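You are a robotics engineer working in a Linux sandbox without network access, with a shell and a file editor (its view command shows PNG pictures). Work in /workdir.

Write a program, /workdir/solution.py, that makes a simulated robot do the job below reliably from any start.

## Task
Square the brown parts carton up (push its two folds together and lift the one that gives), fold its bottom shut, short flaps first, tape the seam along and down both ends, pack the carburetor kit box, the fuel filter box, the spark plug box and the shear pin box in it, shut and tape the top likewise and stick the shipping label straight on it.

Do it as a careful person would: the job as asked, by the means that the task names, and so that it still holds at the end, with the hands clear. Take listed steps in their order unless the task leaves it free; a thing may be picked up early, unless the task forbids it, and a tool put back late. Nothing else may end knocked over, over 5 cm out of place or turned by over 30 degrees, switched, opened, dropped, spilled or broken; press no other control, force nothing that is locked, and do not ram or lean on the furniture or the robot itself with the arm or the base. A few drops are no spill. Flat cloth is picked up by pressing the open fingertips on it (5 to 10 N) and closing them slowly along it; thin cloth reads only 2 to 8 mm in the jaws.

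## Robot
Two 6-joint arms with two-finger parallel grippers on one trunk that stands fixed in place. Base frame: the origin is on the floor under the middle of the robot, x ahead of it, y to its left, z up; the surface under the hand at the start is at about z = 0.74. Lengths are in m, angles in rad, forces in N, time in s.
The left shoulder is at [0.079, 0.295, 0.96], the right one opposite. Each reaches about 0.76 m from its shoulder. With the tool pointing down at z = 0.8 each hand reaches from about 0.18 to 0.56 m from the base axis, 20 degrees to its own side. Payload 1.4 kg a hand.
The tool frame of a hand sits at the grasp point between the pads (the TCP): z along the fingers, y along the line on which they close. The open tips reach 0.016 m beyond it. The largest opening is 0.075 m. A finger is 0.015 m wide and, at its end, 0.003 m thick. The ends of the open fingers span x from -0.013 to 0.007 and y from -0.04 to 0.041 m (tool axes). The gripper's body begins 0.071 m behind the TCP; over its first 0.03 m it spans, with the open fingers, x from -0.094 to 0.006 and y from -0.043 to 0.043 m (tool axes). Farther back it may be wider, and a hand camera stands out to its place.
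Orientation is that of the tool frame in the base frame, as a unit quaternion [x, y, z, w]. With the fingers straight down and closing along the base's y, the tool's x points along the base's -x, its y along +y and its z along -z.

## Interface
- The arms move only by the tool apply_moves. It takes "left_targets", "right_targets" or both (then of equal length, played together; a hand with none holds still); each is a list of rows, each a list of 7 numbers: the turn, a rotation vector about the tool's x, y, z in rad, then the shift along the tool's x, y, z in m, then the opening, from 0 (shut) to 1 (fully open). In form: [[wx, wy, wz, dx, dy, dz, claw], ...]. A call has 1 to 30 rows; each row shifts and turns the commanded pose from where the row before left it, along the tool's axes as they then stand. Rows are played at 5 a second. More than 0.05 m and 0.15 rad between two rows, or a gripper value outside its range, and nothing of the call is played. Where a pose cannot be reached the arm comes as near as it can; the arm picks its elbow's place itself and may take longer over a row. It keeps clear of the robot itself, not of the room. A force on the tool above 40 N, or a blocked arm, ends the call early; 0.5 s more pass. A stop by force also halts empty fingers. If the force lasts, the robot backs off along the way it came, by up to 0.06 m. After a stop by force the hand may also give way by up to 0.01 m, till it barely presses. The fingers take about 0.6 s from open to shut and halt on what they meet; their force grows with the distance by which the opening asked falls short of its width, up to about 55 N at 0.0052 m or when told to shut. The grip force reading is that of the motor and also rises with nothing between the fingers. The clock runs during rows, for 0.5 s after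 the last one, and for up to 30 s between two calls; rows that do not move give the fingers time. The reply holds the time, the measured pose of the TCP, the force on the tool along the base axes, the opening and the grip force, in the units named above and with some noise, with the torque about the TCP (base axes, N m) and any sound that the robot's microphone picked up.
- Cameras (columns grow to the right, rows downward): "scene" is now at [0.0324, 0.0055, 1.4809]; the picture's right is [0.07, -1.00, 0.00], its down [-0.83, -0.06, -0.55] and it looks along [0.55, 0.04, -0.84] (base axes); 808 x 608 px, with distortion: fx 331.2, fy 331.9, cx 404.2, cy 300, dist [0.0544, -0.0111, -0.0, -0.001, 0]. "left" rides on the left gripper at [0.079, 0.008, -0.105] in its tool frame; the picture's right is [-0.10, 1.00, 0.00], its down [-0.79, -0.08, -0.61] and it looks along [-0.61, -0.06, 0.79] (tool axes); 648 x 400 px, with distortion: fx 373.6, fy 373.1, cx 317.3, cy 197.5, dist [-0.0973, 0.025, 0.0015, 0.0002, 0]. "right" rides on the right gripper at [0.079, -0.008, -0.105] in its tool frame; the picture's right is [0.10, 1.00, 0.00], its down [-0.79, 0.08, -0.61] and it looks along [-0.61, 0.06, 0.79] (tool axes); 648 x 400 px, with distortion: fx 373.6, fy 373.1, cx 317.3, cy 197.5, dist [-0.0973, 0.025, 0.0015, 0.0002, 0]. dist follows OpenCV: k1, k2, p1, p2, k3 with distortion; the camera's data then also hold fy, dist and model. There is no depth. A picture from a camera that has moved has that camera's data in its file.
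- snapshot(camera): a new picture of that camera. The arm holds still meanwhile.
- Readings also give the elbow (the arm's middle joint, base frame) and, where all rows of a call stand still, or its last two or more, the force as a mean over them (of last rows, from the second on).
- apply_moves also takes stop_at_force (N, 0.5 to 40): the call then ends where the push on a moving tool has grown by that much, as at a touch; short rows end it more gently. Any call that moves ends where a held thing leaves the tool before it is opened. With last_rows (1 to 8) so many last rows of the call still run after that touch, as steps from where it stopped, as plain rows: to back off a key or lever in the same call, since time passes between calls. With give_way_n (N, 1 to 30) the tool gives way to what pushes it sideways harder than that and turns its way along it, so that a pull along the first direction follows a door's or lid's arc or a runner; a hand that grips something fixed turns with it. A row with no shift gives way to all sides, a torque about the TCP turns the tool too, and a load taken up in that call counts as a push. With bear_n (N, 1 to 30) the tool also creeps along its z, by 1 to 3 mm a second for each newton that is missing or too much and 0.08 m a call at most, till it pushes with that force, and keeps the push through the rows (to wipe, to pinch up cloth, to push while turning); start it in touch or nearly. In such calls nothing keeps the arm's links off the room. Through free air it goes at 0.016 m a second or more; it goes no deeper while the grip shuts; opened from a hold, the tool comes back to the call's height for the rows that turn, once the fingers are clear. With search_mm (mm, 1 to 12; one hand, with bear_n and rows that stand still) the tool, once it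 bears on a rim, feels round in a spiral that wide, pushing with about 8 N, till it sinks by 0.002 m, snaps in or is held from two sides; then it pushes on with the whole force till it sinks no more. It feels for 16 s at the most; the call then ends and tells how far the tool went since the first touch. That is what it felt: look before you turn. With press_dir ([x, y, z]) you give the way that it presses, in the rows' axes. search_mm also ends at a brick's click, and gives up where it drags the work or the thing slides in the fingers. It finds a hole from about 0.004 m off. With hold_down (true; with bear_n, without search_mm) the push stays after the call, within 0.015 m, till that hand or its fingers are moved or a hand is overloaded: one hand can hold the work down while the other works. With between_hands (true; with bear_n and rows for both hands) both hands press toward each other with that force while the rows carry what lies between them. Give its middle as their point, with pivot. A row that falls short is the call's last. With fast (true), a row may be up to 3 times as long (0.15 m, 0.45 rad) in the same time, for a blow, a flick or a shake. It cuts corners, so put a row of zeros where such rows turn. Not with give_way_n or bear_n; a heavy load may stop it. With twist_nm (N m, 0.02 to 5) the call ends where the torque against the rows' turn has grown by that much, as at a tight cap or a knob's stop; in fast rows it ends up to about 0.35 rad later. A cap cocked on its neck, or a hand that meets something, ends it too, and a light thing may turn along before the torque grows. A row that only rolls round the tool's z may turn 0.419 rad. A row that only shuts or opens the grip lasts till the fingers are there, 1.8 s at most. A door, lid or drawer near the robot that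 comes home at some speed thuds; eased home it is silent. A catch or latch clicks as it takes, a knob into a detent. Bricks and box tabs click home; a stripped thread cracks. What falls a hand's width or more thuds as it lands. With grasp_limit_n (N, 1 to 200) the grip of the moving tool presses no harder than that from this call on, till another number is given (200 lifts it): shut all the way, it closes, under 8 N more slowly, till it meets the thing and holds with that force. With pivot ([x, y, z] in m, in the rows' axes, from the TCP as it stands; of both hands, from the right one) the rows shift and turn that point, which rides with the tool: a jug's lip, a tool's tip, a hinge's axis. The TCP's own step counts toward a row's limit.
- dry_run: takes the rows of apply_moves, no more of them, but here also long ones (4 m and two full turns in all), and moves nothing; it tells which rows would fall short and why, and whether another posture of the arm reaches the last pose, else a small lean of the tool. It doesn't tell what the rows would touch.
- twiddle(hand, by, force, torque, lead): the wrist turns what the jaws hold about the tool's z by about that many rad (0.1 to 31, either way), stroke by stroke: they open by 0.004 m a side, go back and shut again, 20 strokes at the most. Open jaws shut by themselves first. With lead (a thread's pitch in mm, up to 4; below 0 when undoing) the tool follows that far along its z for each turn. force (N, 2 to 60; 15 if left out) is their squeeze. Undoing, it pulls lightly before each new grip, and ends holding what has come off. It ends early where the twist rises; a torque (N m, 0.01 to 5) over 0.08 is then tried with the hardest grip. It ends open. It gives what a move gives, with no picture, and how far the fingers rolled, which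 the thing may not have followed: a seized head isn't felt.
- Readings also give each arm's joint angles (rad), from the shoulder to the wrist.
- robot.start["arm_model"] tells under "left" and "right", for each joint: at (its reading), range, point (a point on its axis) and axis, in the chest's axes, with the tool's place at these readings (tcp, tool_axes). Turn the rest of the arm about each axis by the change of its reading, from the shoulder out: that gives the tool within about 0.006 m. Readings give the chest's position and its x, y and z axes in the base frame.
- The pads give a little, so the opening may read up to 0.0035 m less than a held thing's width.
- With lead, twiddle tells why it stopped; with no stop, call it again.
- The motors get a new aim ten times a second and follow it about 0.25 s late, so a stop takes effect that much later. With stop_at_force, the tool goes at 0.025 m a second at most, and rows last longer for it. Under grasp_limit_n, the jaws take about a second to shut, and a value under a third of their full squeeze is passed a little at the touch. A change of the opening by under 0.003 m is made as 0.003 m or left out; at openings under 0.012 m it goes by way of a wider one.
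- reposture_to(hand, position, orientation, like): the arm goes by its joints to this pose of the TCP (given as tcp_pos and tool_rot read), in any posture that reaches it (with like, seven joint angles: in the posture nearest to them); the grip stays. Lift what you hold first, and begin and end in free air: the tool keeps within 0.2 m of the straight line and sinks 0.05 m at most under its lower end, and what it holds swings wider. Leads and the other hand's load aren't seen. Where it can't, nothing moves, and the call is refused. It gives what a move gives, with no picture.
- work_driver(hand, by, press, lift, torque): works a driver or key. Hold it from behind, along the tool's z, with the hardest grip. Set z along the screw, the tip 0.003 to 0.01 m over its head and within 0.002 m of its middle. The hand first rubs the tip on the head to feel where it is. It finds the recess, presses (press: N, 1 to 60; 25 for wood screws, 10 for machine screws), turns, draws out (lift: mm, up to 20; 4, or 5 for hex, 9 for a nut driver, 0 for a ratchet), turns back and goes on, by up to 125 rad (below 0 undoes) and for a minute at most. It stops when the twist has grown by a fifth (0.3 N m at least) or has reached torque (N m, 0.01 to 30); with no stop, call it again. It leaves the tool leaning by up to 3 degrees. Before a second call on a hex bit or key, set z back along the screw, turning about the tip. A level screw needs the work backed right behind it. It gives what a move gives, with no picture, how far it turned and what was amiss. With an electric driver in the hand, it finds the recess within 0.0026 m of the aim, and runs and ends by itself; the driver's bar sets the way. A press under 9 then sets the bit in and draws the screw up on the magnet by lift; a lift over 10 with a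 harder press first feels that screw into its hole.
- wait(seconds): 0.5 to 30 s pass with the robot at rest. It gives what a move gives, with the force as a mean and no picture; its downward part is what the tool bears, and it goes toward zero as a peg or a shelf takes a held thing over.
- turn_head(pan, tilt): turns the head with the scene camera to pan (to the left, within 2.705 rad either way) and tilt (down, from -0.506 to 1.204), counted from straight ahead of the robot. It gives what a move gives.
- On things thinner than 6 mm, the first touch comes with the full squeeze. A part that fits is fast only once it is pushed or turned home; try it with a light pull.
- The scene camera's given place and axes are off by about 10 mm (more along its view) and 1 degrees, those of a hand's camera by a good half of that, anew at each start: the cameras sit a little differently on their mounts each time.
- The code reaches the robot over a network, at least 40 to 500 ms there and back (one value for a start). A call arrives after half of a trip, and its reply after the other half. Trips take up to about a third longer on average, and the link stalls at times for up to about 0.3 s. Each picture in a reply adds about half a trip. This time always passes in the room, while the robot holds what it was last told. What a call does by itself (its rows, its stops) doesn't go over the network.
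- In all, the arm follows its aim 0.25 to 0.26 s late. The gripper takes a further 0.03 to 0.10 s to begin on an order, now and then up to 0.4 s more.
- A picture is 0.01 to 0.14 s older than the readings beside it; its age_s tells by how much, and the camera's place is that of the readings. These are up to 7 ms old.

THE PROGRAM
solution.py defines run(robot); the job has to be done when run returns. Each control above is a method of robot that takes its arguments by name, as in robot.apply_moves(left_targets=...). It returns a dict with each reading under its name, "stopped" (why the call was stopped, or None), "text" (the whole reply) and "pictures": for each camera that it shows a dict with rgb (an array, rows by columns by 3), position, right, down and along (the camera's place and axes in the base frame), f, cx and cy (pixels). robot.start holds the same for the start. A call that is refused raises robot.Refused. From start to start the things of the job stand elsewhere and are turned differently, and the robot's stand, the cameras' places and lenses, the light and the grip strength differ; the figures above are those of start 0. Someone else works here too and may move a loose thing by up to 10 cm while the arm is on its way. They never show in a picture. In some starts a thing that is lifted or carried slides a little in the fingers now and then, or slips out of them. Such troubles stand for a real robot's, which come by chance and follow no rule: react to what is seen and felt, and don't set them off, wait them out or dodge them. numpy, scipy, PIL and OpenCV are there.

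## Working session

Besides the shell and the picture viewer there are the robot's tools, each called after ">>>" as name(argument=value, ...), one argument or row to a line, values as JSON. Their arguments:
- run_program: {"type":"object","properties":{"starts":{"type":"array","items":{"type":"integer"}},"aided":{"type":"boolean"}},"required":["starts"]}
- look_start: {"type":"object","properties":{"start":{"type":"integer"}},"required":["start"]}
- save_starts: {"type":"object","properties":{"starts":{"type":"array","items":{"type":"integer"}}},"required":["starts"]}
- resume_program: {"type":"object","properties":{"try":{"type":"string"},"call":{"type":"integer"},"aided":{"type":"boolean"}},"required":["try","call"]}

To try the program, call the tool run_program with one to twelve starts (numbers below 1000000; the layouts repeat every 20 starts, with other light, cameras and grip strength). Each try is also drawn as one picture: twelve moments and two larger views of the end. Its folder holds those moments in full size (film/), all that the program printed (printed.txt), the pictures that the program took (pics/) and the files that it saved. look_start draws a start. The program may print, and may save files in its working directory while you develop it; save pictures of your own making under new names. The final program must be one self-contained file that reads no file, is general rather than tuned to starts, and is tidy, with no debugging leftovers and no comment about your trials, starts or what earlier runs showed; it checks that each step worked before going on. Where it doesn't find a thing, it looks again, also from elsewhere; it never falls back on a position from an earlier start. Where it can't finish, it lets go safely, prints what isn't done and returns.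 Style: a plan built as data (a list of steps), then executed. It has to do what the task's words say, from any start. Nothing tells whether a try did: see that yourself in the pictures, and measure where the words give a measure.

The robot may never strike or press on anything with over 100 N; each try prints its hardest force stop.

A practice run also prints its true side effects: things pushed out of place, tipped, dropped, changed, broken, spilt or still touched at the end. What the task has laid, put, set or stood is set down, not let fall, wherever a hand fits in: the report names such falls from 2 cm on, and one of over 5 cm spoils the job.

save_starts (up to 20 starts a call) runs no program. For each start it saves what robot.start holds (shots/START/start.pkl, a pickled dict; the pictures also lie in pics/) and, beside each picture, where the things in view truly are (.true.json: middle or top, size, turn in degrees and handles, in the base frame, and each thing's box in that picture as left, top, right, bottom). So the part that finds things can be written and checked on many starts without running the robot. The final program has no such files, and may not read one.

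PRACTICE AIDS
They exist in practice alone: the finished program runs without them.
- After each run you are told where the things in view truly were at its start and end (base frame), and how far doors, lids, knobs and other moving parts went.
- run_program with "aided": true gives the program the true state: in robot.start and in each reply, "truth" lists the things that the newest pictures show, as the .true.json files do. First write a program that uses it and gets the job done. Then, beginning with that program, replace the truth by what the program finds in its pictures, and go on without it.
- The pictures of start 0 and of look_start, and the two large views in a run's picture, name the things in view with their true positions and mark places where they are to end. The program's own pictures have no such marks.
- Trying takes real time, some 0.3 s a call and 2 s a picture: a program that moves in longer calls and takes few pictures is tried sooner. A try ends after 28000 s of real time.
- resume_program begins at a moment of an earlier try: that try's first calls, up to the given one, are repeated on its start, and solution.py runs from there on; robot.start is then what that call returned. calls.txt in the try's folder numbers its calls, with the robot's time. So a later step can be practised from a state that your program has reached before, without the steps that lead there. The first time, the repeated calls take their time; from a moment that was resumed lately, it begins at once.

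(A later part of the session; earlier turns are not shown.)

```bash
cd /workdir; cat src/70_pack.py src/72_label.py
```

```text
# ---------------------------------------------------------------------------------------------
# The boxes
# ---------------------------------------------------------------------------------------------

@dataclass
class BoxGrip:
    """A grip across a box: the fingertips' distance from its middle, the hand's tilt and its depth."""
    along: float
    tilt: float
    depth: float = .013

    def tip(self, box):
        return vec(self.along, 0, box.measures[2] / 2 - self.depth)

    def goal(self, box, middle, axes, grip=0):
        return Goal(middle + axes @ self.tip(box), axes @ tool(0, self.tilt), grip)

    def lying(self, box, rise=0., grip=0):
        return self.goal(box, box.block().middle + Z * rise, spin(Z, box.bearing), grip)

    def backed(self, box, distance):
        """The open hand on its way in along its own axis, which keeps the box in its camera's view."""
        goal = self.lying(box, 0, 1)
        return goal.shifted(-goal.turn[:, 2] * distance)

    def load(self, box):
        length, width, height = box.measures
        balls = np.concatenate([ball_row(vec(height - length, side, 0) / 2, vec(length - height, side, 0) / 2,
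                                         height / 2, 4) for side in (height - width, width - height)])
        return Load(np.c_[(balls[:, :3] - self.tip(box)) @ tool(0, self.tilt) + TIP, balls[:, 3]])


@dataclass
class Slot:
    """A box's place on the carton's floor: its middle along the seam, and its inner side across."""
    along: float
    across: float
    hold: BoxGrip
    lean: float


# The hand only fits into the middle of the carton, so it holds each box by an end, and leans.
SLOTS = [Slot(-.046, .010, BoxGrip(.038, 3), 14), Slot(-.050, -.014, BoxGrip(.030, 3), -11),
         Slot(.048, -.010, BoxGrip(-.034, 12), -14), Slot(.050, .013, BoxGrip(-.025, 16), 12)]


BESIDE_CARTON = upright(vec(.46, .145), -40, .1, .11, .04)     # kept free, to bring far boxes within easy reach
SEARCHES = [(.025, 0), (.0125, 0), (.0125, .04)]    # the step between spots, and how far they may reach into that
LEAST_EASE = -.02
ANY_GRIPS = [[BoxGrip(along, tilt, .018) for along in (0, -.025, .025)] for tilt in (0, 10, 20, 30, 40, 45, 50)]


def work_edge(job):
    """The left edge of the part of the table on which the carton is handled. It gives way to the label's feeder."""
    return max(np.arange(.235, .316, .01), key=lambda edge: min(
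        -.025, upright(vec(.4, edge - .235), 0, .42, .47, .01).floor_gap(job.label.feeder())))


def out_of_way(box, edge):
    """How far a box lies to the left of the work area. Beyond its far left corner counts as just outside."""
    x, y, _ = box.block().corners().T
    return max(y.min() - edge, min(-.015, ((x + y).min() - edge - .46) * .7))


def grip_ease(job, box, hold, lying):
    blocks = [block.grown(-.009) if block.half.min() > .01 else block for block in job.blocks(box)]
    goals = hold.lying(lying, 0, 1), hold.lying(lying, .04, 1), hold.backed(lying, .04)
    return min(.25, *(job.body.left.comfort(goal, blocks) for goal in goals))


def grip_merit(choice):
    ease, hold, bearing = choice
    return ease - .001 * hold.tilt - abs(hold.along) - 1e-4 * abs(bearing)


def best_grip(job, box, holds):
    """The easiest of these grips on a box as it lies: its ease, the grip and the box's bearing."""
    turns = [replace(box, bearing=nearest(box.bearing + flip, 0)) for flip in (0, 180)]
    return max(((grip_ease(job, box, hold, turned), hold, turned.bearing) for hold in holds for turned in turns),
               key=grip_merit)


def see_box(body, box, find, trust):
    """Correct a box's place by the left hand's camera, which is less sure along the box than across it."""
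    body.wait(.5)
    seen, lengthwise = replace(box), level(box.bearing)
    fit = find(seen, body.look(body.left))
    shift, turn = seen.place - box.place, nearest(seen.bearing - box.bearing, 0, 180)
    note('box', shift, float(turn), fit and (round(fit.cover * 100), round(fit.seen * 100)), DEV.box_error(seen))  #DEV
    if not fit or size(shift) > .027 or abs(turn) > 15:
        raise Trouble(f'the {box.name} is not where it was')
    box.place = box.place + shift - lengthwise * (shift @ lengthwise) * (1 - trust)
    box.bearing += turn * trust


def check_grip(arm, box):
    if abs(arm.opening - box.measures[1] + .001) > .005:
        raise Trouble(f'the {box.name} is not between the fingers')


def grip_box(job, box, hold, bearing):
    """Look at a box from close by, take it and lift it off the table."""
    body, left = job.body, job.body.left
    box.bearing = bearing
    trust = np.interp(hold.tilt, (15, 45), (1, .2))     # the more the hand tilts, the more level its camera looks
    views = [replace(hold, along=along).backed(box, .075) for along in (-.015, 0, hold.along)]
    job.travel(left, max(views, key=lambda goal: min(.2, left.comfort(goal))))
    see_box(body, box, Box.find, trust)
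    body.go(left, left.ease(hold.backed(box, .055)), hold.backed(box, .035), step=.015)
    see_box(body, box, Box.refine, trust / 2)
    trim = body.creep(left, *[hold.backed(box, distance) for distance in (.032, .024, .014, .006, 0)])
    body.set_grip(left, 0, grasp_limit_n=15)
    check_grip(left, box)
    left.load, left.put_back = hold.load(box), partial(put_box, job, box, hold, replace(box))
    body.go(left, hold.lying(box, .015).shifted(trim), left.ease(hold.lying(box, .05)), step=.012)


def put_box(job, box, hold, spot):
    """Set the held box down on the table."""
    body, left = job.body, job.body.left
    job.travel(left, hold.lying(spot, .05), box)
    trim = body.creep(left, *[hold.lying(spot, rise) for rise in (.025, .012, .004, -.003)])
    body.release(left, 1)
    box.place, box.bearing = spot.place, spot.bearing
    body.go(left, hold.lying(box, .03, 1).shifted(trim), left.ease(hold.lying(box, .08, 1)), step=.015)
    job.park(left)


def free_spots(job, box, step, inroad):
    """Spots for a box, with the room round them: out of the work area or, once the carton stands, in view beside it."""
    blocks, edge = job.blocks(box), work_edge(job)
    for x, y, bearing in product(np.arange(.3, .7, step), np.arange(.025, .52, step), (-45, -20, 0, 30)):
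        spot = replace(box, place=vec(x, y, TABLE), bearing=bearing)
        if job.carton:
            room = .025 + job.carton.block().gap(ball_row(spot.place, job.view.place, 0, 40))
        else:
            room = min(.045 + out_of_way(spot, edge), .03 + inroad + spot.block().floor_gap(BESIDE_CARTON))
        room = min(room, *(spot.block().floor_gap(block) for block in blocks))
        if room > .02 and job.table.inset(spot.block().corners()) > .015:
            yield spot, room


def plan_move(job, box, picks, spots):
    """The best of these grips with the box's bearing, and of these spots; at best, it is easy to pack from there."""
    packing, plans = SLOTS[job.boxes.index(box)].hold, []
    spots = [(spot, 4 * room, grip_ease(job, box, packing, spot)) for spot, room in spots]
    for pick, hold, bearing in sorted(picks, key=grip_merit, reverse=True):
        for spot, room, packable in spots:
            ease = min(room, grip_ease(job, box, hold, spot))
            second_best = packable / 5 if job.carton else (spot.place[:2].sum() - 1) / 2
            merit = 3 * min(pick, ease, .1) + max(min(ease, packable), second_best) - .1 * size(spot.place - box.place)
            if ease > LEAST_EASE:
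                plans.append((merit, hold, bearing, spot))
        if any(merit > .42 for merit, *_ in plans):
            break
    return max(plans, key=lambda plan: plan[0])[1:] if plans else None


def move_box(job, box, worthwhile=lambda spot: True):
    """Move a box to a better spot; tells whether there is one."""
    picks = [pick for pick in (best_grip(job, box, holds) for holds in ANY_GRIPS) if pick[0] > LEAST_EASE]
    if not picks:
        raise Trouble(f'the {box.name} is out of reach')
    plans = (plan_move(job, box, picks, free_spots(job, box, *search)) for search in SEARCHES)
    hold, bearing, spot = next(filter(None, plans), (None, None, None))
    note('move', box.name, spot and (hold.along, hold.tilt, spot.place, spot.bearing))  #DEV
    if spot is None or not worthwhile(spot):
        return False
    grip_box(job, box, hold, bearing)
    check_grip(job.body.left, box)
    put_box(job, box, hold, spot)
    job.find(box)
    return True


def clear_work_area(job):
    """Move the boxes out of the work area, to where the carton neither meets nor hides them."""
    edge = work_edge(job)
    for box in sorted(job.boxes, key=lambda box: -box.place[1]):
        job.find(box)
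        was = out_of_way(box, edge)
        if was < 0 and not move_box(job, box, lambda spot: out_of_way(spot, edge) > was + .005) and was < -.035:
            raise Trouble(f'there is no room for the {box.name}')


def spread_near_flap(job):
    """Bend the near flap outward, out of the way of the hand's camera. The right hand holds the far one."""
    body, carton = job.body, keep_in_place(job)
    left, right = body.arms
    fold = Fold(left, carton.point(-.107, 0, -.008), -carton.along, {0: (carton.bearing, 20, 0)}, 1, .048)
    pinch = Goal(carton.point(.107, 0, .035), tool(carton.bearing + 90, 35), .8)
    job.travel(left, fold.beside(-.035, .11, 0))
    job.travel(right, pinch.shifted(Z * .08))
    body.move({left: [fold.beside(-.035, .045, 0)], right: [pinch]}, step=.015)
    body.set_grip(right, 0, grasp_limit_n=200)
    right.put_back = partial(body.release, right, pinch.grip)
    if not .0012 < right.opening < .009:
        raise Trouble('the far flap is not between the fingers')
    body.go(left, fold.goal(-5, 2 * fold.inward), step=.012)
    turn_flaps(body, [fold], 60, right.here(push=-3 * Z))
    body.wait(4)
    body.look()  #DEV
    body.move({left: [fold.goal(30), fold.beside(0, .06, 0), fold.beside(0, .11, 0)], right: [right.here()]}, step=.02)
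    right.put_back()
    body.go(right, pinch.shifted(Z * .08), step=.02)
    job.park()
    if job.see_carton([-35, 0, 0, 0]).flaps[0] > -25:
        raise Trouble('the near flap does not stay out of the way')


def seen_packed(job, box):
    """Whether the head's last picture shows the box through the carton's mouth."""
    mouth = upright(job.carton.place, job.carton.bearing, Carton.LENGTH, Carton.WIDTH, 0, TABLE + Carton.HEIGHT)
    box.packed = (covered(job.view, [mouth]) & (box.evidence(job.view) > 0)).sum() > 200
    return box.packed


def pack(job, number):
    """Set a box down in its slot in the carton."""
    body, left, box, slot = job.body, job.body.left, job.boxes[number], SLOTS[number]
    carton = keep_in_place(job)
    if seen_packed(job, box):
        return
    job.find(box)
    for wanted in (.14, .1, .05):
        ease = best_grip(job, box, [slot.hold])[0]
        if ease < wanted:
            move_box(job, box, lambda spot: ease < .02 or grip_ease(job, box, slot.hold, spot) > ease + .05)
    _, hold, bearing = best_grip(job, box, [slot.hold])
    grip_box(job, box, hold, bearing)
    _, width, height = box.measures
    side = math.copysign(1, slot.across)

    def held(rise, grip=0):
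        free = np.clip((rise - .045) / .05, 0, 1)
        axes = spin(Z, carton.bearing) @ spin(X, slot.lean * (1 - free))
        edge = carton.point(slot.along * (1 - .2 * free), slot.across * (1 - free) - side * width / 2 * free, 0)
        middle = at_height(edge, TABLE + 2 * Carton.BOARD + rise) + axes @ vec(0, side * width, height) / 2
        return left.ease(hold.goal(box, middle, axes, grip), .1)

    job.travel(left, held(.24), box)
    check_grip(left, box)
    body.go(left, *[held(rise) for rise in (.19, .16, .13, .1)], step=.02)
    trim = body.creep(left, *[held(rise) for rise in (.075, .055, .04, .025, .01, -.002)])
    body.look(left)  #DEV
    note('down', left.point() - held(0).place, DEV.box_in_hand(left, box))  #DEV
    loose = (width + .008) / WIDEST
    body.release(left, loose)
    box.packed = True
    body.go(left, held(.02, loose).shifted(trim), *[held(rise, loose) for rise in (.045, .07, .1, .13)], step=.015)
    body.look(left)  #DEV
    body.go(left, *[held(rise, loose) for rise in (.16, .19, .23)])
    job.park(left)
    job.see_carton()
    note('packed', DEV.packed(job))  #DEV
    if not seen_packed(job, box):
        raise Trouble(f'the {box.name} is not in the carton')


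# ---------------------------------------------------------------------------------------------
# The label
# ---------------------------------------------------------------------------------------------

LABEL_ASIDE = .031      # the label goes on the left half of the top, as the leaflet shows


@dataclass
class LabelGrip:
    """A pinch on the label's end: the hand's bearing against the label, and the fingertips' place."""
    skew: float
    depth: float = .014
    aside: float = 0.
    droop: float = 14.

    def goal(self, place, bearing, pitch, gap=0.):
        """The label's pinched end, pitched down, has its centre line at this place."""
        axes = spin(Z, bearing) @ spin(Y, pitch)
        return Goal(place + axes[:, 1] * self.aside, axes @ tool(self.skew, 90, -90), gap / WIDEST)

    def shape(self, tip, turn):
        """The strips of the label, as it hangs from the fingers."""
        axes = turn @ tool(self.skew, 90, -90).T
        free, side = Label.LENGTH - self.depth, axes[:, 1] * Label.WIDTH / 2
        steps = [-self.depth * X, *(spin(Y, share * self.droop) @ X * free / 3 for share in (.6, 1, 1.15))]
        line = tip - axes[:, 1] * self.aside + np.r_[[steps[0], NOTHING], np.cumsum(steps[1:], 0)] @ axes.T
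        return [np.array([a - side, a + side, b + side, b - side]) for a, b in zip(line, line[1:])]


def at_label(label, grip, tilt, along, up, gap=0.):
    """The hand with its fingertips so far in from the label's free edge, and so far above it."""
    tip = label.place + level(label.bearing) * (along - Label.LENGTH / 2) + Z * up
    return grip.goal(tip, label.bearing, 90 - tilt, gap)


def label_approach(job):
    """The bearing against the label and the tilt with which the right hand reaches its end best."""
    blocks = [block.grown(-.008) for block in job.blocks(job.label)[:-1]]

    def merit(way):
        skew, tilt = way
        ease = min(job.body.right.comfort(at_label(job.label, LabelGrip(skew), tilt, along, up, .034), blocks)
                   for along, up in ((.02, 0), (-.01, 0), (.026, .1)))
        return min(ease, .2) - .003 * abs(skew) - .002 * abs(tilt - 50)

    return max(product((0, -10, -20, 10, 20), (32, 40, 50, 60, 70)), key=merit)


def pinch_label(job, skew, tilt):
    """Pinch the label's overhanging end by its faces; off its middle, if the robot's body is in the way."""
    body, label, right = job.body, job.label, job.body.right

    def hand(aside, along, up):
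        return at_label(label, LabelGrip(skew, aside=aside), tilt, along, up, .034)

    def ease(goal):
        return min(.14, right.comfort(goal))

    def merit(way):
        return min(ease(hand(*way, up)) for up in (.04, .01)) - abs(way[0])

    job.travel(right, max((hand(-.02, *spot) for spot in ((-.03, .043), (-.015, .06), (-.005, .075))), key=ease))
    body.wait(.5)
    seen = replace(label)
    fit = seen.refine(body.look(right), by_size=True)
    note('label', skew, tilt, seen.place - label.place, seen.bearing - label.bearing, round(fit.quality * 100))  #DEV
    if fit.quality < .8 or size(seen.place - label.place) > .035:
        raise Trouble('the label is not where it was')
    label.place = seen.place
    aside, first = max(product((0, .01, .02), (-.022, -.012, -.004, .003)), key=merit)
    note('label first', aside, first, merit((aside, first)))  #DEV
    if first > -.02:
        body.go(right, hand(aside, first, .07))
    inward = [along for along in (-.012, -.004, .003, .008, .012) if along > first]
    body.creep(right, hand(aside, first, .01), *[hand(aside, along, .002) for along in inward])
    body.look(right)  #DEV
    job.label_grip = LabelGrip(skew, aside=aside)
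    try:
        body.set_grip(right, 0, grasp_limit_n=200)
    except Trouble:
        if right.opening > .004:        # else the label has only jerked the hand as it turned into the fingers' plane
            raise
    body.look(right)  #DEV


def take_label(job):
    """Peel the label off its feeder, unless it has left it already."""
    body, label, right = job.body, job.label, job.body.right
    if label.laid or (job.label_grip and not label.find(body.look())):
        return
    job.find(label)
    skew, tilt = label_approach(job)
    pinch_label(job, skew, tilt)
    lifted = partial(at_label, label, job.label_grip)
    body.go(right, *[lifted(tilt, *spot) for spot in ((.017, .02), (.018, .035), (.022, .06), (.022, .1))], step=.008)
    left_behind = replace(label, height=label.place[2]).refine(body.look(right))
    note('left behind', round(left_behind.quality * 100), DEV.label(job) if job.carton else '')  #DEV
    if left_behind.quality > .88:
        job.label_grip = None
        raise Trouble('the label is still on its feeder')
    body.go(right, right.ease(lifted(65, .02, .15)))
    body.reset_aim(right)


def return_label(job):
    """Lay a label that could not be stuck on back on its feeder."""
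    body, right = job.body, job.body.right
    down = at_label(job.label, job.label_grip, label_approach(job)[1], .012, .003)
    job.travel(right, down.shifted(Z * .1))
    body.go(right, down, step=.008)
    body.release(right, .3)
    job.label_grip = None
    body.go(right, down.shifted(-down.turn[:, 2] * .045, grip=.3), step=.008)


def see_label_grip(job, glare):
    """How the label truly sits in the fingers. The pixels in `glare` are white without it."""
    right, view = job.body.right, job.body.look()
    fit = Fit(view, Label.evidence(view), lambda values: LabelGrip(*values).shape(right.point(), right.turn()),
              [np.add(astuple(job.label_grip), (turn, 0, 0, 0)) for turn in (-12, 0, 12)],
              (4, .004, .004, 4), hidden(view) | glare)
    grip = LabelGrip(*fit.values)
    note('held', fit.values[[0, 3]], fit.values[1:3], round(fit.quality * 100), round(fit.seen * 100), DEV.label(job))  #DEV
    if fit.quality < .6 or not -.005 < grip.depth < .045 or abs(grip.aside) > .036:
        raise Trouble('the label is not in the fingers')
    job.label_grip = grip


def lay_label(job):
    """Lay the label's free end on the carton, pin it there, and draw the fingers from the other end."""
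    body, carton = job.body, job.carton
    left, right = body.arms
    if job.label.laid:
        return

    def held(up, pitch, gap=0., back=0.):
        free = Label.LENGTH - job.label_grip.depth
        along = Label.LENGTH / 2 - math.sqrt(free ** 2 - min(up, .045) ** 2) - back
        return job.label_grip.goal(carton.point(along, LABEL_ASIDE, up - .003), carton.bearing, pitch, gap)

    glare = binary_dilation(Label.evidence(body.look()) > -.3, iterations=2)
    job.travel(right, held(.12, 15))
    for _ in range(2):
        body.go(right, held(.065, 8))
        body.wait(.5)
        see_label_grip(job, glare)
    trim = body.creep(right, *[held(up, pitch) for up, pitch in ((.058, 12), (.05, 18), (.035, 24))])
    body.go(right, *[held(up, 24).shifted(at_height(trim, 0)) for up in (.025, .015, .007)], step=.006)
    body.look()  #DEV
    pin = Goal(carton.point(.035, LABEL_ASIDE, -.003), tool(carton.bearing - 80, 38), .35)
    job.travel(left, pin.shifted(Z * .05))
    body.go(left, pin.shifted(Z * .01), replace(pin, push=-6 * Z), step=.01)
    out = [held(up, 24, .01, back) for up, back in ((.011, 0), (.011, 0), (.011, 0), (.012, .01), (.015, .025), (.02, .04))]
    away = held(.06, 30, .01, .04).shifted(-carton.across * .06)
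    job.label_grip, job.label.laid = None, True
    body.go(right, *out, step=.006)
    body.look(right)  #DEV
    body.go(right, away)
    body.go(left, pin, pin.shifted(Z * .04))
    job.park(right)
    note('laid', DEV.label(job))  #DEV


def press_label(job):
    """Press the label on, strip by strip, and check that it lies straight on the top."""
    body, carton, left = job.body, job.carton, job.body.left
    spots = [Goal(carton.point(along, LABEL_ASIDE, -.003), tool(carton.bearing - 10, 30), grip)
             for grip, way in ((.75, 1), (.25, -1)) for along in np.linspace(.046, -.046, 6) * way]
    job.travel(left, spots[0].shifted(Z * .04))
    for spot in spots:
        body.go(left, spot.shifted(Z * .012), spot, *[replace(spot, push=-7 * Z)] * 3, spot, spot.shifted(Z * .015),
                step=.015)
    body.go(left, spots[-1].shifted(Z * .05))
    job.park()
    stuck = Label(carton.point(0, LABEL_ASIDE, 0), carton.bearing, carton.point(0, 0, -.003)[2])
    job.see_carton(blocks=[stuck.block().grown(.005)])
    fit = stuck.refine(job.view)
    along, across, _ = np.abs((stuck.place - carton.place) @ spin(Z, carton.bearing))
    note('stuck', float(along), float(across), float(stuck.bearing - carton.bearing), round(fit.quality * 100), DEV.label(job))  #DEV
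    if fit.quality < .7 or along > .045 or across > .043 or abs(stuck.bearing - carton.bearing) > 8:
        raise Trouble('the label does not lie straight on the top')
```

```bash
cd /workdir; cat src/62_square.py; cat dev/harness.py | head -150
```

```text
# ---------------------------------------------------------------------------------------------
# Squaring the carton
# ---------------------------------------------------------------------------------------------

NAIL = vec(0, WIDEST / 2, .016)      # the inner face of one open fingertip
PINNING = 16


def pin_and_nail(flat):
    return (Goal(flat.point(.015, -.03, .012), tool(flat.bearing - 88, 33, -85), 0),
            Goal(flat.point(-.155, -.075, 0), tool(flat.bearing + 15, 28, -76), 1, at=NAIL))


def raising_ease(job, flat):
    """How easy it is to raise and take the flap of the flat carton, if it lies like this.

    Turned to the right, it brings the two hands too near each other.
    """
    (left, right), (pin, nail), blocks = job.body.arms, pin_and_nail(flat), job.blocks(job.flat)
    hold = flap_hold(flat.point(-.053, .03, .009), spin(Z, flat.bearing), 44, grip=.85)
    return min(10 * job.table.inset(nail.place), (flat.bearing + 19) / 40,
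               left.comfort(replace(pin, push=-PINNING * Z), blocks),
               *(right.comfort(goal, blocks) for goal in (nail, replace(nail, push=-5 * Z), nail.shifted(Z * .05),
                                                          hold, hold.shifted(-hold.turn[:, 2] * .055))))


def drag_flat(job, spot):
    """Press a fingertip of each hand on the flat carton and slide it to a spot."""
    body, flat, blocks = job.body, job.flat, job.blocks(job.flat)
    count = 2 + int(flat.way_to(spot) / .03)
    poses = [flat.toward(spot, share) for share in np.linspace(0, 1, count)]

    def track(arm, ahead, aside, bearing, tilt, roll):
        points = np.array([pose.point(ahead, arm.side * aside, .011) for pose in poses])
        pull = 2.8 * unit(points[-1] - points[0] + 1e-6)
        return [Goal(point, tool(-arm.side * bearing, tilt, -arm.side * roll), 0, pull - 8 * Z) for point in points]

    def easiest(arm, ahead):
        """A fingertip only grips while it leans by no more than 30 degrees."""
        tracks = [track(arm, ahead, aside, *turn) for aside in (.085, .12, .06) for turn in (
            (0, 10, 0), (20, 20, 0), (20, 30, 0), (50, 30, 0), (50, 30, 85), (80, 30, 85))]
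        return max(((min(arm.comfort(goal, blocks) for goal in (goals[0], goals[-1])), goals) for goals in tracks),
                   key=lambda pair: min(.3, pair[0]))

    both = max(([easiest(arm, ahead) for arm in body.arms] for ahead in (0, .04, -.04, .09, -.085)),
               key=lambda pairs: min(.3, pairs[0][0], pairs[1][0]))
    tracks = {arm: goals for arm, (_, goals) in zip(body.arms, both)}
    note('drag', spot.place, float(spot.bearing), both[0][0], both[1][0])  #DEV
    for arm, goals in tracks.items():
        job.travel(arm, goals[0].shifted(Z * .04, push=NOTHING))
    job.confirm(flat)
    body.move({arm: [replace(goals[0], push=push) for push in (NOTHING, -8 * Z)] for arm, goals in tracks.items()}, step=.01)
    lag = dict.fromkeys(tracks, NOTHING)
    for k in [*range(1, count), -1]:
        body.move({arm: [goals[k].shifted(lag[arm])] for arm, goals in tracks.items()}, step=.01)
        misses = {arm: goals[k].place - arm.point() for arm, goals in tracks.items()}
        if any(size(miss) > .03 or miss[2] > .011 for miss in misses.values()):
            break
        lag = {arm: (lag[arm] + .6 * at_height(miss, 0)).clip(-.02, .02) for arm, miss in misses.items()}
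    body.move({arm: [arm.here(), arm.here().shifted(Z * .05)] for arm in tracks}, step=.015)
    flat.place, flat.bearing = spot.place, spot.bearing
    job.park()


def place_flat(job):
    """Slide the flat carton to where both hands can work on it."""
    flat, blocks = job.flat, job.blocks(job.flat)

    def room(spot):
        return min(spot.block().floor_gap(block) for block in blocks if block.half[2])

    def merit(spot):
        if room(spot) < .005:
            return room(spot) - 1
        squeeze = min(room(flat), room(spot), .015) - min(room(flat.toward(spot, share)) for share in (.25, .5, .75))
        return min(raising_ease(job, spot), 10 * room(spot) + .1, .35) - .6 * flat.way_to(spot) - 30 * max(0, squeeze)

    for wanted in (.13, .11, .07, .03):
        job.find(flat)
        note('ease', raising_ease(job, flat))  #DEV
        if raising_ease(job, flat) > wanted:
            return
        drag_flat(job, max((FlatCarton(vec(x, y, TABLE), bearing) for x in np.arange(.38, .49, .015)
                            for y in np.arange(-.14, .13, .02) for bearing in range(-12, 19, 5)), key=merit))
    raise Trouble('the flat carton cannot be brought within reach')


def meet_edge(body, flat, nail):
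    """Bring the fingertip against the flap, or under it if it is partly raised; returns where its crease is.

    The fingertip would stick on the table, so it skims just above.
    """
    right, ahead, floor = body.right, level(flat.bearing), body.right.point(NAIL)[2] - TABLE
    body.creep(right, *[replace(nail, place=flat.point(back, -.075, floor + .004))
                        for back in (-.155, -.15, -.143, -.136, -.129, -.122)])
    body.go(right, replace(nail, place=at_height(right.point(NAIL), TABLE + floor + .002), push=5 * ahead - Z), step=.006)
    miss = right.point(NAIL) - flat.point(-.128, -.075, floor)
    note('edge', floor, miss @ ahead, miss[2])  #DEV
    if miss @ ahead < -.018:
        raise Trouble('the fingertip does not reach the edge of the flap')
    if miss @ ahead > .016 or miss[2] > .009:
        return flat.point(-.053, -.075, floor + .004)
    return right.point(NAIL) + ahead * Carton.FLAP


def raise_flap(job):
    """The left hand pins the flat carton, and a right fingertip bends its upper bottom flap up."""
    body, flat = job.body, job.flat
    left, right = body.arms
    place_flat(job)
    ahead, (pin, nail) = level(flat.bearing), pin_and_nail(flat)
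    job.travel(left, pin.shifted(Z * .04))
    job.travel(right, nail.shifted(Z * .04))
    job.confirm(flat)
    body.move({left: [pin, replace(pin, push=-PINNING * Z)], right: [nail, replace(nail, push=-5 * Z)]}, step=.01)
    pin = replace(pin, place=left.point())
    body.go(left, replace(pin, push=-PINNING * Z - 2 * ahead))
    crease, force, last = meet_edge(body, flat, nail), 7, None

    def ray(angle):
        return Z * sin(angle) - ahead * cos(angle)

    for _ in range(14):
        reached = atan((right.point(NAIL) - crease)[2], (crease - right.point(NAIL)) @ ahead)
        note('flap', reached, size(right.point(NAIL) - crease), force)  #DEV
        if last is not None and last < 25 and reached > last + 35 and size(right.point(NAIL) - crease) > .065:
            raise Trouble('the fingertip has slipped off the flap')
        if reached > 70:
            break
        if last is not None and reached - last < 5:
            force = min(force + 1, 14)
        last, target = reached, min(reached + 12, 74)
        push = force * ray((reached + target) / 2 + 90) - 4 * ray((reached + target) / 2)
        try:
            body.move({left: [replace(pin, push=at_height(-.6 * push, -PINNING))],
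                       right: [replace(nail, place=crease + Carton.FLAP * ray(target), push=push)]}, step=.01)
        except Trouble:
            if reached < 50:
                raise
            break
    body.move({left: [replace(pin, push=-10 * Z), pin.shifted(Z * .02)],
               right: [replace(nail, place=flat.point(back, -.075, up)) for back, up in ((-.11, .06), (-.15, .05))]},
              step=.015)
    body.go(left, pin.shifted(vec(0, .15, .13)))
    body.go(right, replace(nail, place=flat.point(-.16, -.10, .13)))
    job.park()
    body.look()


def flap_hold(corner, wall, angle, **more):
    """The right hand on the raised flap, given the left end of its crease and its wall's axes."""
    inward = wall @ vec(cos(angle), 0, -sin(angle))
    return Goal(corner - wall[:, 1] * .095 - inward * .043, frame(inward, -wall[:, 1]), **more)


def pinch_flap(job):
    body, flat = job.body, job.flat
    right = body.right
    hold = flap_hold(flat.point(-.053, .03, .009), spin(Z, flat.bearing), 44, grip=.85)
    job.travel(right, hold.shifted(-hold.turn[:, 2] * .055))
    body.look(right)  #DEV
    body.go(right, hold, step=.01)
    body.set_grip(right, 0, grasp_limit_n=200)
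    body.look(right)  #DEV
    if not .0012 < right.opening < .009:
        raise Trouble('the flap is not between the fingers')
    right.put_back = partial(lay_flat, body, hold)


def lay_flat(body, hold):
    right = body.right
    if right.opening > .001:
        body.go(right, hold.shifted(Z * .08, grip=0), replace(hold, grip=0), step=.015)
    body.release(right, hold.grip)
    body.go(right, right.here().shifted(-right.turn()[:, 2] * .055), step=.015)


def unfolding(share):
    """The held wall's corner and axes, and the axes of the wall beside it, part way through."""
    def part(first, last):
        return first + (last - first) * share

    beside = spin(Z, part(5, 50)) @ spin(Y, part(8, 34)) @ spin(X, -part(12, 16))
    corner = vec(part(.33, .45), part(-.06, -.01), part(.96, 1.09) + .4 * share * (1 - share))
    return corner, beside @ spin(X, 176 * share), beside


def unfold(job):
    """Lift the carton by the flap and roll it against the left hand, so that its folds close in."""
    body = job.body
    left, right = body.arms

    def hands(share, lead):
        corner, wall, beside = unfolding(share)
        post = Goal(corner + beside @ vec(.035, .105, .005 - lead), tool(-62 - 6 * share, 46 + 20 * share, -45), 0)
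        return post, flap_hold(corner, wall, 36, grip=0)

    post, hold = hands(0, -.05)
    body.go(right, right.here().shifted(Z * .08), hold)
    body.travel(left, post.shifted(vec(0, .08, .03)), job.blocks())
    body.go(left, post)
    for shares in ((0, .1, .2, .3), (.4, .5, .6), (.7, .8, .9, 1)):
        posts, holds = zip(*[hands(share, .015 * share) for share in shares])
        body.move({left: posts, right: holds}, step=.02)
        body.look()  #DEV
    post, hold = hands(1, .04)
    body.go(left, post, step=.01)
    body.wait(4)
    body.look()  #DEV
    corner, _, beside = unfolding(1)
    body.go(left, *[replace(post, place=corner + beside @ spin(X, angle) @ vec(.035, .105, .005)) for angle in (20, 40)],
            Goal(vec(.38, .2, 1.15), tool(-50, 70, -45)), step=.02)
    job.park(left)
    body.look()  #DEV


def stand_up(job):
    """Stand the squared carton bottom up, bend the held flap straight again and let go."""
    body = job.body
    right = body.right
    carton = Carton(*job.poses['working'], np.zeros(4))
    wall = np.c_[-Z, carton.along, -carton.across]
    corner = carton.point(Carton.LENGTH / 2, -Carton.WIDTH / 2, -Carton.BOARD)
    start, lying, _ = unfolding(1)
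    body.go(right, *[flap_hold(start + (corner + Z * .035 - start) * share, blend(lying, wall, share), 36)
                     for share in (.25, .5, .75, 1)])
    body.look()  #DEV
    body.go(right, flap_hold(corner - Z * .005, wall, 35), step=.01)
    right.put_back = None
    corner = corner - Z * .005 + right.point() - flap_hold(corner - Z * .005, wall, 35).place
    body.go(right, *[flap_hold(corner, wall, angle, push=-5 * Z) for angle in (35, 25, 15, 5)], step=.01)
    body.look()  #DEV
    here = right.here()
    body.go(right, here)
    body.set_grip(right, .8)
    body.go(right, here.shifted(Z * .03), here.shifted(vec(-.01, -.03, .06)), step=.015)
    job.carton = carton
    job.park()
    job.see_carton()


"""dev runner: logs every call, saves views with truth, checkpoints before each step"""
import sys,os,pickle,time,traceback,glob,shutil
import numpy as np, cv2
np.set_printoptions(precision=3,suppress=True,linewidth=200)
sys.path.insert(0,'/workdir/build')
import core as C
I=lambda v:','.join(str(int(round(x))) for x in v)
class S: n=0; truth={}; fresh={}; f=None; job=None; step=''; raw=[]; t=0
def log(*a): print(*a,file=S.f,flush=True)
def fmt(x):
    if isinstance(x,(tuple,list)): return '('+' '.join(map(fmt,x))+')'
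    if isinstance(x,np.ndarray): return '['+(I(x.ravel()*1e3) if abs(x).max()<1.3 else ','.join(f'{v:.1f}' for v in x.ravel()))+']'
    if isinstance(x,float): return f'{x*1e3:.0f}m' if abs(x)<1 else f'{x:.1f}'
    return str(x)
def note(*a): log('    '+' '.join(map(fmt,a)))
def cstr(T):
    out=[]
    for n,t in T.items():
        if n=='carton':
            c=np.array(t['centre'])
            if 'carton back wall' in T: c=(c+T['carton back wall']['centre'])/2
            out.append(f"C[{I(c*1e3)}]y{t['yaw']:.0f}t{t['tilt']}")
        elif 'now' in t and abs(t['now'])>1.5 and 'back wall' not in n and 'right wall' not in n: out.append(f"{''.join(w[0] for w in n.split()[1:])}{t['now']:.0f}")
    return ' '.join(sorted(out))
def take(r):
    if r.get('truth') is not None:
        S.fresh={t['name'].replace('brown parts ',''):t for t in r['truth']}; S.truth.update(S.fresh)
    S.t=r.get('t',S.t)
def true_carton(c,T=None):
    T=T or S.truth; f=np.array(T['carton']['centre']); m=(f+T['carton back wall']['centre'])/2
    c.place=C.at_height(m,.74)
    if c.quarters!=1: c.bearing=float(C.nearest(T['carton']['yaw'],-25,180))
    c.shear=T['carton left wall']['now']-90
    names=['right bottom','left bottom','front bottom','back bottom'] if c.quarters==0 else ['left top','right top','front top','back top']
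    c.flaps=np.array([T[f'carton {n} flap']['now'] for n in names],float)
    return c
S.true_carton=true_carton
def carton_error(c):
    try: t=true_carton(C.replace(c)); return 'err',(c.place-t.place)[:2],round(c.bearing-t.bearing),'true',I(t.flaps)
    except Exception: return '?'
S.carton_error=carton_error
def gun_pose(arm,hold):
    t=S.fresh.get('red tape gun')
    if not t: return None
    h=np.array(t['handles'][0]); d=np.array(t['centre'])-h; G=arm.turn()@hold.turn.T
    w=C.unit(G[:,2]-C.unit(d)*(G[:,2]@C.unit(d))); Gt=C.frame(w,d)@C.frame(C.Z,C.vec(.0937,.0177,0)).T
    return h+Gt@C.Gun.ROLLER,G
def gun_error(arm,hold):
    p=gun_pose(arm,hold); return p and (p[0]-arm.point(hold.own(C.Gun.ROLLER)))@p[1]
def true_roller(run):
    p=gun_pose(run.body.right,C.TAPING_GRIP); c=true_carton(C.replace(run.carton))
    return p and (p[0]-c.point(0,0,0))@C.spin(C.Z,c.bearing)
S.gun_error,S.true_roller=gun_error,true_roller
def box_error(b):
    t=S.truth[b.name]; return (b.place-t['centre'])[:2],round(C.nearest(b.bearing-t['yaw'],0,180))
def box_in_hand(a,b):
    t=S.truth[b.name]; return (np.array(t['centre'])-a.point())@a.turn(),'tilt',t.get('tilt'),'z',t['centre'][2],'' if b.name in S.fresh else 'stale'
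def packed(job):
    c=true_carton(C.replace(job.carton)); out=[]
    for b in job.boxes:
        t=S.truth[b.name]
        if b.packed: out.append(f"{b.name[:2]} {I((np.array(t['centre'])-c.place)@C.spin(C.Z,c.bearing)*1e3-C.Z*(7.4+500*b.measures[2]))} y{C.nearest(t['yaw']-c.bearing,0,180):.0f} t{t.get('tilt')}"+('' if b.name in S.fresh else '?'))
    return '; '.join(out)
S.box_error,S.box_in_hand,S.packed=box_error,box_in_hand,packed
def label(job):
    t=S.truth['shipping label']; c=true_carton(C.replace(job.carton))
    return 'true',(np.array(t['centre'])-c.point(0,0,0))@C.spin(C.Z,c.bearing),round(C.nearest(t['yaw']+90-c.bearing,0,180)),t.get('tilt'),'' if 'shipping label' in S.fresh else 'stale'
S.label=label
def auto(robot):
    """the checkpoint that a resumed run starts from"""
    r=robot.start; start=os.getcwd().rsplit('_',1)[1]; best=None
    if 't' in r and r['t']<.01: return None
    for f in glob.glob(f'/workdir/runs/*_{start}/marks.txt'):
        for l in open(f):
            ck,*v=l.split(); v=np.array(v,float); d=abs(v[0]-r['t'])*.002+np.abs(v[1:]-np.r_[r['left_tcp_pos'],r['right_tcp_pos']]).sum()
            if best is None or d<=best[0]: best=d,os.path.dirname(f)+'/'+ck
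    return best[1]
def gaps(body,a):
    j=S.job; b=a.balls(); out=[]
    if j is None or any(x.place is None for x in (j.label,j.gun,*j.boxes)): return
    things={'leaflet':j.leaflet}
    if 'label' not in S.step or 'turn' in S.step: things.update(feeder=j.label.feeder(),label=j.label.block())
    if 'gun' not in S.step and 'tape' not in S.step: things['gun']=j.gun.block()
    if 'box' not in S.step: things.update({x.name[:4]:x.block() for x in j.boxes if not x.packed})
    g={n:x.gap(b) for n,x in things.items() if x is not None}
    g['body']=C.body_gap(C.arm_balls(a.side,C.solve_joints(a.side,*a.aim),a.opening))+.004; g['LR']=C.ball_gap(b,body.other(a).balls())
    out=[f'{n}{v*1e3:.0f}' for n,v in g.items() if v<.008]
    if out: log('    GAP',a.name[0],*out)
def patch():
    call,look=C.Body.call,C.Body.look
    def mycall(s,name,**kw):
        S.n+=1; r=call(s,name,**kw); take(r)
        if name=='snapshot': return r
        arms=[a for a in s.arms if a.name+'_targets' in kw]
        std=('t:','left_','right_','chest','head pan','left joints allow','right joints allow','stops so far','stopped in')
        extra=' / '.join(l for l in r['text'].split('\n') if not l.startswith(std))
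        def aim(a):
            p,R=a.aim
            for row in kw[a.name+'_targets']: p,R=p+R@row[3:6],R@C.from_rotvec(row[:3])
            return p,R
        old={a:a.aim for a in arms}
        for a in arms: a.aim=aim(a)
        log(f'#{S.n}',*([name] if not arms else []),*[f"{a.name[0].upper()} {I(a.point()*1e3)} e{I((np.array(r[a.name+'_tcp_pos'])-a.aim[0])*1e3)} o{a.opening*1e3:.0f}" for a in arms],(r['stopped'] or '')[:90],extra[:160],'|',cstr(S.fresh))
        for a in arms: gaps(s,a)
        for a in arms: a.aim=old[a]
        return r
    def mylook(s,arm=None,*a,**k):
        v=look(s,arm,*a,**k); name=arm.name if arm else 'scene'; log(f'#{S.n} look {name} |',cstr(S.fresh))
        v.n=S.n; d=dict(v.__dict__); d['rgb']=cv2.imencode('.png',v.rgb)[1]
        pickle.dump(dict(view=d,truth=dict(S.fresh),all=dict(S.truth),step=S.step,errors=s.errors),open(f'v{S.n:03d}_{name}.pkl','wb'))
        return v
    C.Body.call,C.Body.look,C.note=mycall,mylook,note; C.DEV=S
def load_view(f):
    d=pickle.load(open(f,'rb')); v=C.View.__new__(C.View); v.cast=np.ones(3); v.__dict__.update(d['view']); v.hsv=None; v.rgb=cv2.imdecode(v.rgb,1); v.truth=d['truth']; v.all=d['all']; v.step=d['step']; v.errors=d['errors']; return v
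def trouble(e):
    log('TROUBLE',S.k,repr(e)[:230]); log('  @',' < '.join(f'{f.name}:{f.lineno}' for f in traceback.extract_tb(e.__traceback__)[::-1][:5]))
    try: S.job.body.look()
    except Exception: pass
    if S.strict: raise RuntimeError('stop at trouble')
S.trouble=trouble
def run(robot,resume=None,stop=None,plan=None,after=None,strict=False,first=None):
    """resume: checkpoint file; stop: index of the first step that is not run"""
    C.print=lambda *a:log('  print:',' '.join(a)[:120])
    S.f=open('log.txt','a'); patch(); take(robot.start); k=0; S.strict=strict
    if plan: C.PLAN=plan
    shutil.copy('/workdir/build/core.py','core_used.py')
    resume=resume or auto(robot)
    if resume:
        job,k,S.n,T=pickle.load(open(resume,'rb')); S.truth={**T,**S.truth}; job.body.robot=robot
        for n,x in vars(C.Job(job.body)).items(): vars(job).setdefault(n,x)
        for a in job.body.arms:
            for n,x in vars(C.Arm(a.name,a.side)).items(): vars(a).setdefault(n,x)
            if isinstance(a.load,np.ndarray): a.load=C.TAPING_GRIP.load()
        if not hasattr(job.body,'casts'):
            import glob,os
            vs=[load_view(f) for f in sorted(glob.glob(os.path.dirname(resume)+'/v*.pkl'))[:20]]; job.body.casts={s:C.colour_cast([v for v in vs if v.side==s]) if any(v.side==s for v in vs) else np.ones(3) for s in (0,1,-1)}
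        old=[a.point() for a in job.body.arms]
        if 'left_tcp_pos' in robot.start:
            for a in job.body.arms: a.read(robot.start)
        log('resumed',resume,S.n,[I((a.point()-p)*1e3) for a,p in zip(job.body.arms,old)],'|',cstr(S.fresh))
    else: job=C.Job(C.Body(robot))
    if first is not None: k=first
    S.job=job; t0=time.time(); end='done'; troubles=C.Counter(); fresh=True
    while True:
        if not fresh: r=job.body.call('wait',seconds=.5); print(f'ck{k:02d}_{S.n}.pkl',r['t'],*r['left_tcp_pos'],*r['right_tcp_pos'],file=open('marks.txt','a'))
        fresh=False; job.view=None; job.body.robot=None; pickle.dump((job,k,S.n,S.truth),open(f'ck{k:02d}_{S.n}.pkl','wb')); job.body.robot=robot
        if k==len(C.PLAN) or (stop is not None and k>=stop): break
        S.k=k; S.step=C.PLAN[k].what; log(f'== {k} {S.step} (call {S.n}, t {S.t:.0f})')
        try: k=C.carry_out(job,k,troubles)
        except Exception as e:
```

```bash
cd /workdir; awk '/^== 22 /{c++} c==1' runs/111_start89/log.txt | head -60 | cut -c1-200
```

```text
== 22 fold the short top flaps (call 587, t 947)
#588 look scene | C[441,25,795]y-25t90
    carton [408,-43] -24.0 1.7 [-31.3,6.1,2.7,1.9] 99 (err [-3,3] 1 true -32,1,1,1)
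#589 L 237,30,962 e0,-2,6 o75   | C[412,-46,795]y-25t90 bbf90 fbf90 lbf90 ltf-32 lw87
#590 R 539,-106,959 e-5,-2,3 o0   | C[412,-46,795]y-25t90 bbf90 ltf-32 lw87 rbf90
#591 L 242,29,895 e0,-1,5 o75 R 539,-102,904 e-1,0,3 o0   | C[412,-46,795]y-25t90 lbf90 ltf-32 lw87 rbf90
#592 look scene | C[412,-46,795]y-25t90 lbf90 ltf-32 lw87 rbf90
#593 L 278,16,897 e-1,4,0 o75 R 507,-90,895 e7,-5,-5 o0   | C[412,-46,795]y-25t90 lbf90 ltf-32 lw87 rbf90 rtf5
#594 L 309,2,857 e0,2,6 o75 R 506,-89,897 e10,-7,-3 o0   | C[411,-46,795]y-25t90 lbf90 lw87 rbf90 rtf6
    felt [1.4] [51] ((4 0)) [0,0,0]
#595 L 314,-3,858 e-16,12,-7 o75 R 494,-84,895 e23,-11,-2 o0   | C[408,-45,795]y-25t90 lbf90 ltf6 lw87 rbf90 rtf17
    felt [16.2] [51] ((4 4)) [-29,-134,0]
#596 L 315,-3,858 e-11,9,-4 o75 R 481,-78,890 e23,-9,2 o0   | C[408,-45,795]y-25t90 lbf90 ltf6 lw87 rbf90 rtf31
    felt [31.8] [53] ((4 7)) [-697,321,0]
#597 L 314,-3,858 e-6,4,0 o75 R 466,-65,886 e19,1,9 o0   | C[408,-45,795]y-25t90 lbf90 ltf6 lw87 rbf90 rtf49
    felt [49.8] [62] ((4 9)) [-1.4,0.7,0.0]
#598 L 312,0,856 e3,-1,6 o75 R 457,-64,880 e11,4,16 o0   | C[408,-45,795]y-25t90 lbf90 ltf4 lw87 rbf90 rtf56
    felt [57.8] [66] ((4 2)) [-2.1,1.2,0.0]
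#599 look scene | C[408,-45,795]y-25t90 bbf90 fbf90 ltf4 lw87 rbf90 rtf56
#600 L 295,12,890 e2,3,-3 o75 R 504,-85,902 e-3,2,2 o0   | C[408,-45,795]y-25t90 bbf90 fbf90 ltf-5 lw87 rbf90 rtf26
    felt [-20.9,4.4] [48,57] ((4 0) (4 0)) [0,0,0]
#601 L 330,-12,920 e0,2,4 o75 R 479,-77,900 e5,-2,2 o0   | C[408,-45,795]y-25t90 bbf90 fbf90 ltf-5 lw87 rbf90 rtf29
    felt [18.1,29.0] [78,62] ((4 4) (4 -2)) [0,0,0]
#602 L 343,-10,890 e1,1,6 o75 R 467,-72,878 e14,0,6 o0   | C[408,-45,795]y-25t90 bbf90 fbf90 ltf-5 lw87 rbf90 rtf51
    felt [39.0,53.5] [58,54] ((4 -22) (4 -9)) [0,0,0]
#603 L 342,-9,876 e4,-2,10 o75 R 464,-72,876 e11,3,9 o0   | C[408,-45,795]y-25t90 bbf90 fbf90 ltf-8 lw87 rbf90 rtf54
    felt [48.3,56.7] [46,55] ((4 -25) (4 -8)) [0,0,0]
#604 look scene | C[408,-45,795]y-25t90 bbf90 fbf90 ltf-8 lw87 rbf90 rtf54
    slid -4m [46.2,53.8,4.6,1.3]
    felt [48.3,56.7] [46,55] ((5 -25) (5 -8)) [0,0,0]
#605 L 350,-12,867 e8,-6,15 o75 R 454,-67,861 e7,5,16 o0   | C[408,-45,795]y-25t90 bbf90 fbf90 ltf-8 lw87 rbf90 rtf70
    felt [64.0,74.5] [49,59] ((5 -19) (5 -8)) [0,0,0]
#606 L 367,-19,871 e27,-16,34 o75 R 450,-67,844 e-8,8,16 o0   | C[408,-45,795]y-25t90 bbf90 fbf90 ltf3 lw87 rbf90 rtf88
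    felt [67.8,91.2] [67,61] ((5 -15) (5 -12)) [0,0,0]
#607 L 340,-3,828 e12,-9,9 o75 R 457,-71,833 e-11,6,10 o0   | C[408,-45,795]y-25t90 bbf90 fbf90 ltf-33 lw87 rbf90 rtf102
    felt [119.1,103.7] [35,54] ((6 -25) (5 -18)) [0,0,0]
#608 L 343,-11,814 e36,-28,29 o75 R 469,-74,814 e-13,8,6 o0   | C[408,-45,795]y-25t90 bbf90 fbf90 ltf-35 lw87 rbf90 rtf129
    felt [130.2,127.5] [48,52] ((6 -8) (5 -17)) [0,0,0]
#609 L 343,-11,814 e36,-28,29 o75 R 478,-79,802 e-25,9,2 o0   | C[408,-45,795]y-25t90 bbf90 fbf90 ltf-35 lw87 rbf90 rtf150
    felt [130.2,144.5] [48,53] ((6 -4) (5 -14)) [0,0,0]
#610 wait   | C[408,-45,795]y-25t90 bbf90 fbf90 ltf-35 lw87 rbf90 rtf150
#611 look scene | C[408,-45,795]y-25t90 bbf90 fbf90 ltf-35 lw87 rbf90 rtf150
#612 L 328,-4,948 e5,1,-6 o75 R 491,-80,957 e-3,1,1 o0   | C[406,-45,795]y-26t90 bbf90 fbf90 ltf-12 lw87 rbf90 rtf89
#613 L 266,501,1027 e5,1,-2 o75   | C[406,-45,795]y-26t90 bbf90 fbf90 ltf-12 lw87 rbf90 rtf89
#614 R 261,-499,1031 e1,1,1 o75   | C[437,26,795]y-26t90
#615 look scene | C[437,26,795]y-26t90
    carton [401,-41] -25.0 614m [92.4,90.1,2.2,1.1] 97 (err [-5,3] 1 true -12,89,1,0)
#616 wait   | C[437,26,795]y-26t90
== 23 fold the long top flaps (call 616, t 998)
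#617 look scene | C[437,26,795]y-26t90
    carton [402,-42] -25.5 469m [95.1,90.4,2.4,1.1] 96 (err [-4,3] 0 true -12,89,1,0)
#618 L 368,59,967 e1,1,5 o45   | C[406,-45,795]y-26t90 bbf90 fbf90 lbf90 ltf-12 lw87 rtf89
#619 R 289,-115,968 e0,0,-1 o0   | C[406,-45,795]y-26t90 bbf90 fbf90 lbf90 ltf-12 lw87 rtf89
#620 L 380,46,863 e13,-11,19 o45 R 292,-110,900 e1,0,4 o0   | C[406,-45,795]y-26t90 bbf90 fbf90 lbf90 ltf-21 lw87 rtf89
#621 L 373,41,856 e13,0,12 o45 R 297,-85,904 e-7,-2,0 o0   | C[406,-45,795]y-26t90 bbf90 fbf90 lbf90 ltf-27 lw87 rtf89
    felt [-5.1] [55] ((5 0)) [0,0,0]
#622 L 369,40,855 e27,22,10 o45 R 307,-73,909 e-10,-5,-6 o0   | C[403,-48,795]y-26t90 bbf90 btf8 fbf90 ftf2 lbf90 ltf-27 lw87 rtf89
    felt [9.2] [61] ((5 -1)) [-1.7,0.1,0.0]
#623 L 369,40,855 e33,17,16 o45 R 306,-70,892 e-13,-9,-11 o0   | C[403,-48,795]y-26t90 bbf90 btf13 fbf90 ftf2 lbf90 ltf-27 lw87 rtf89
    felt [16.3] [44] ((5 -8)) [-2.8,0.4,0.0]
```

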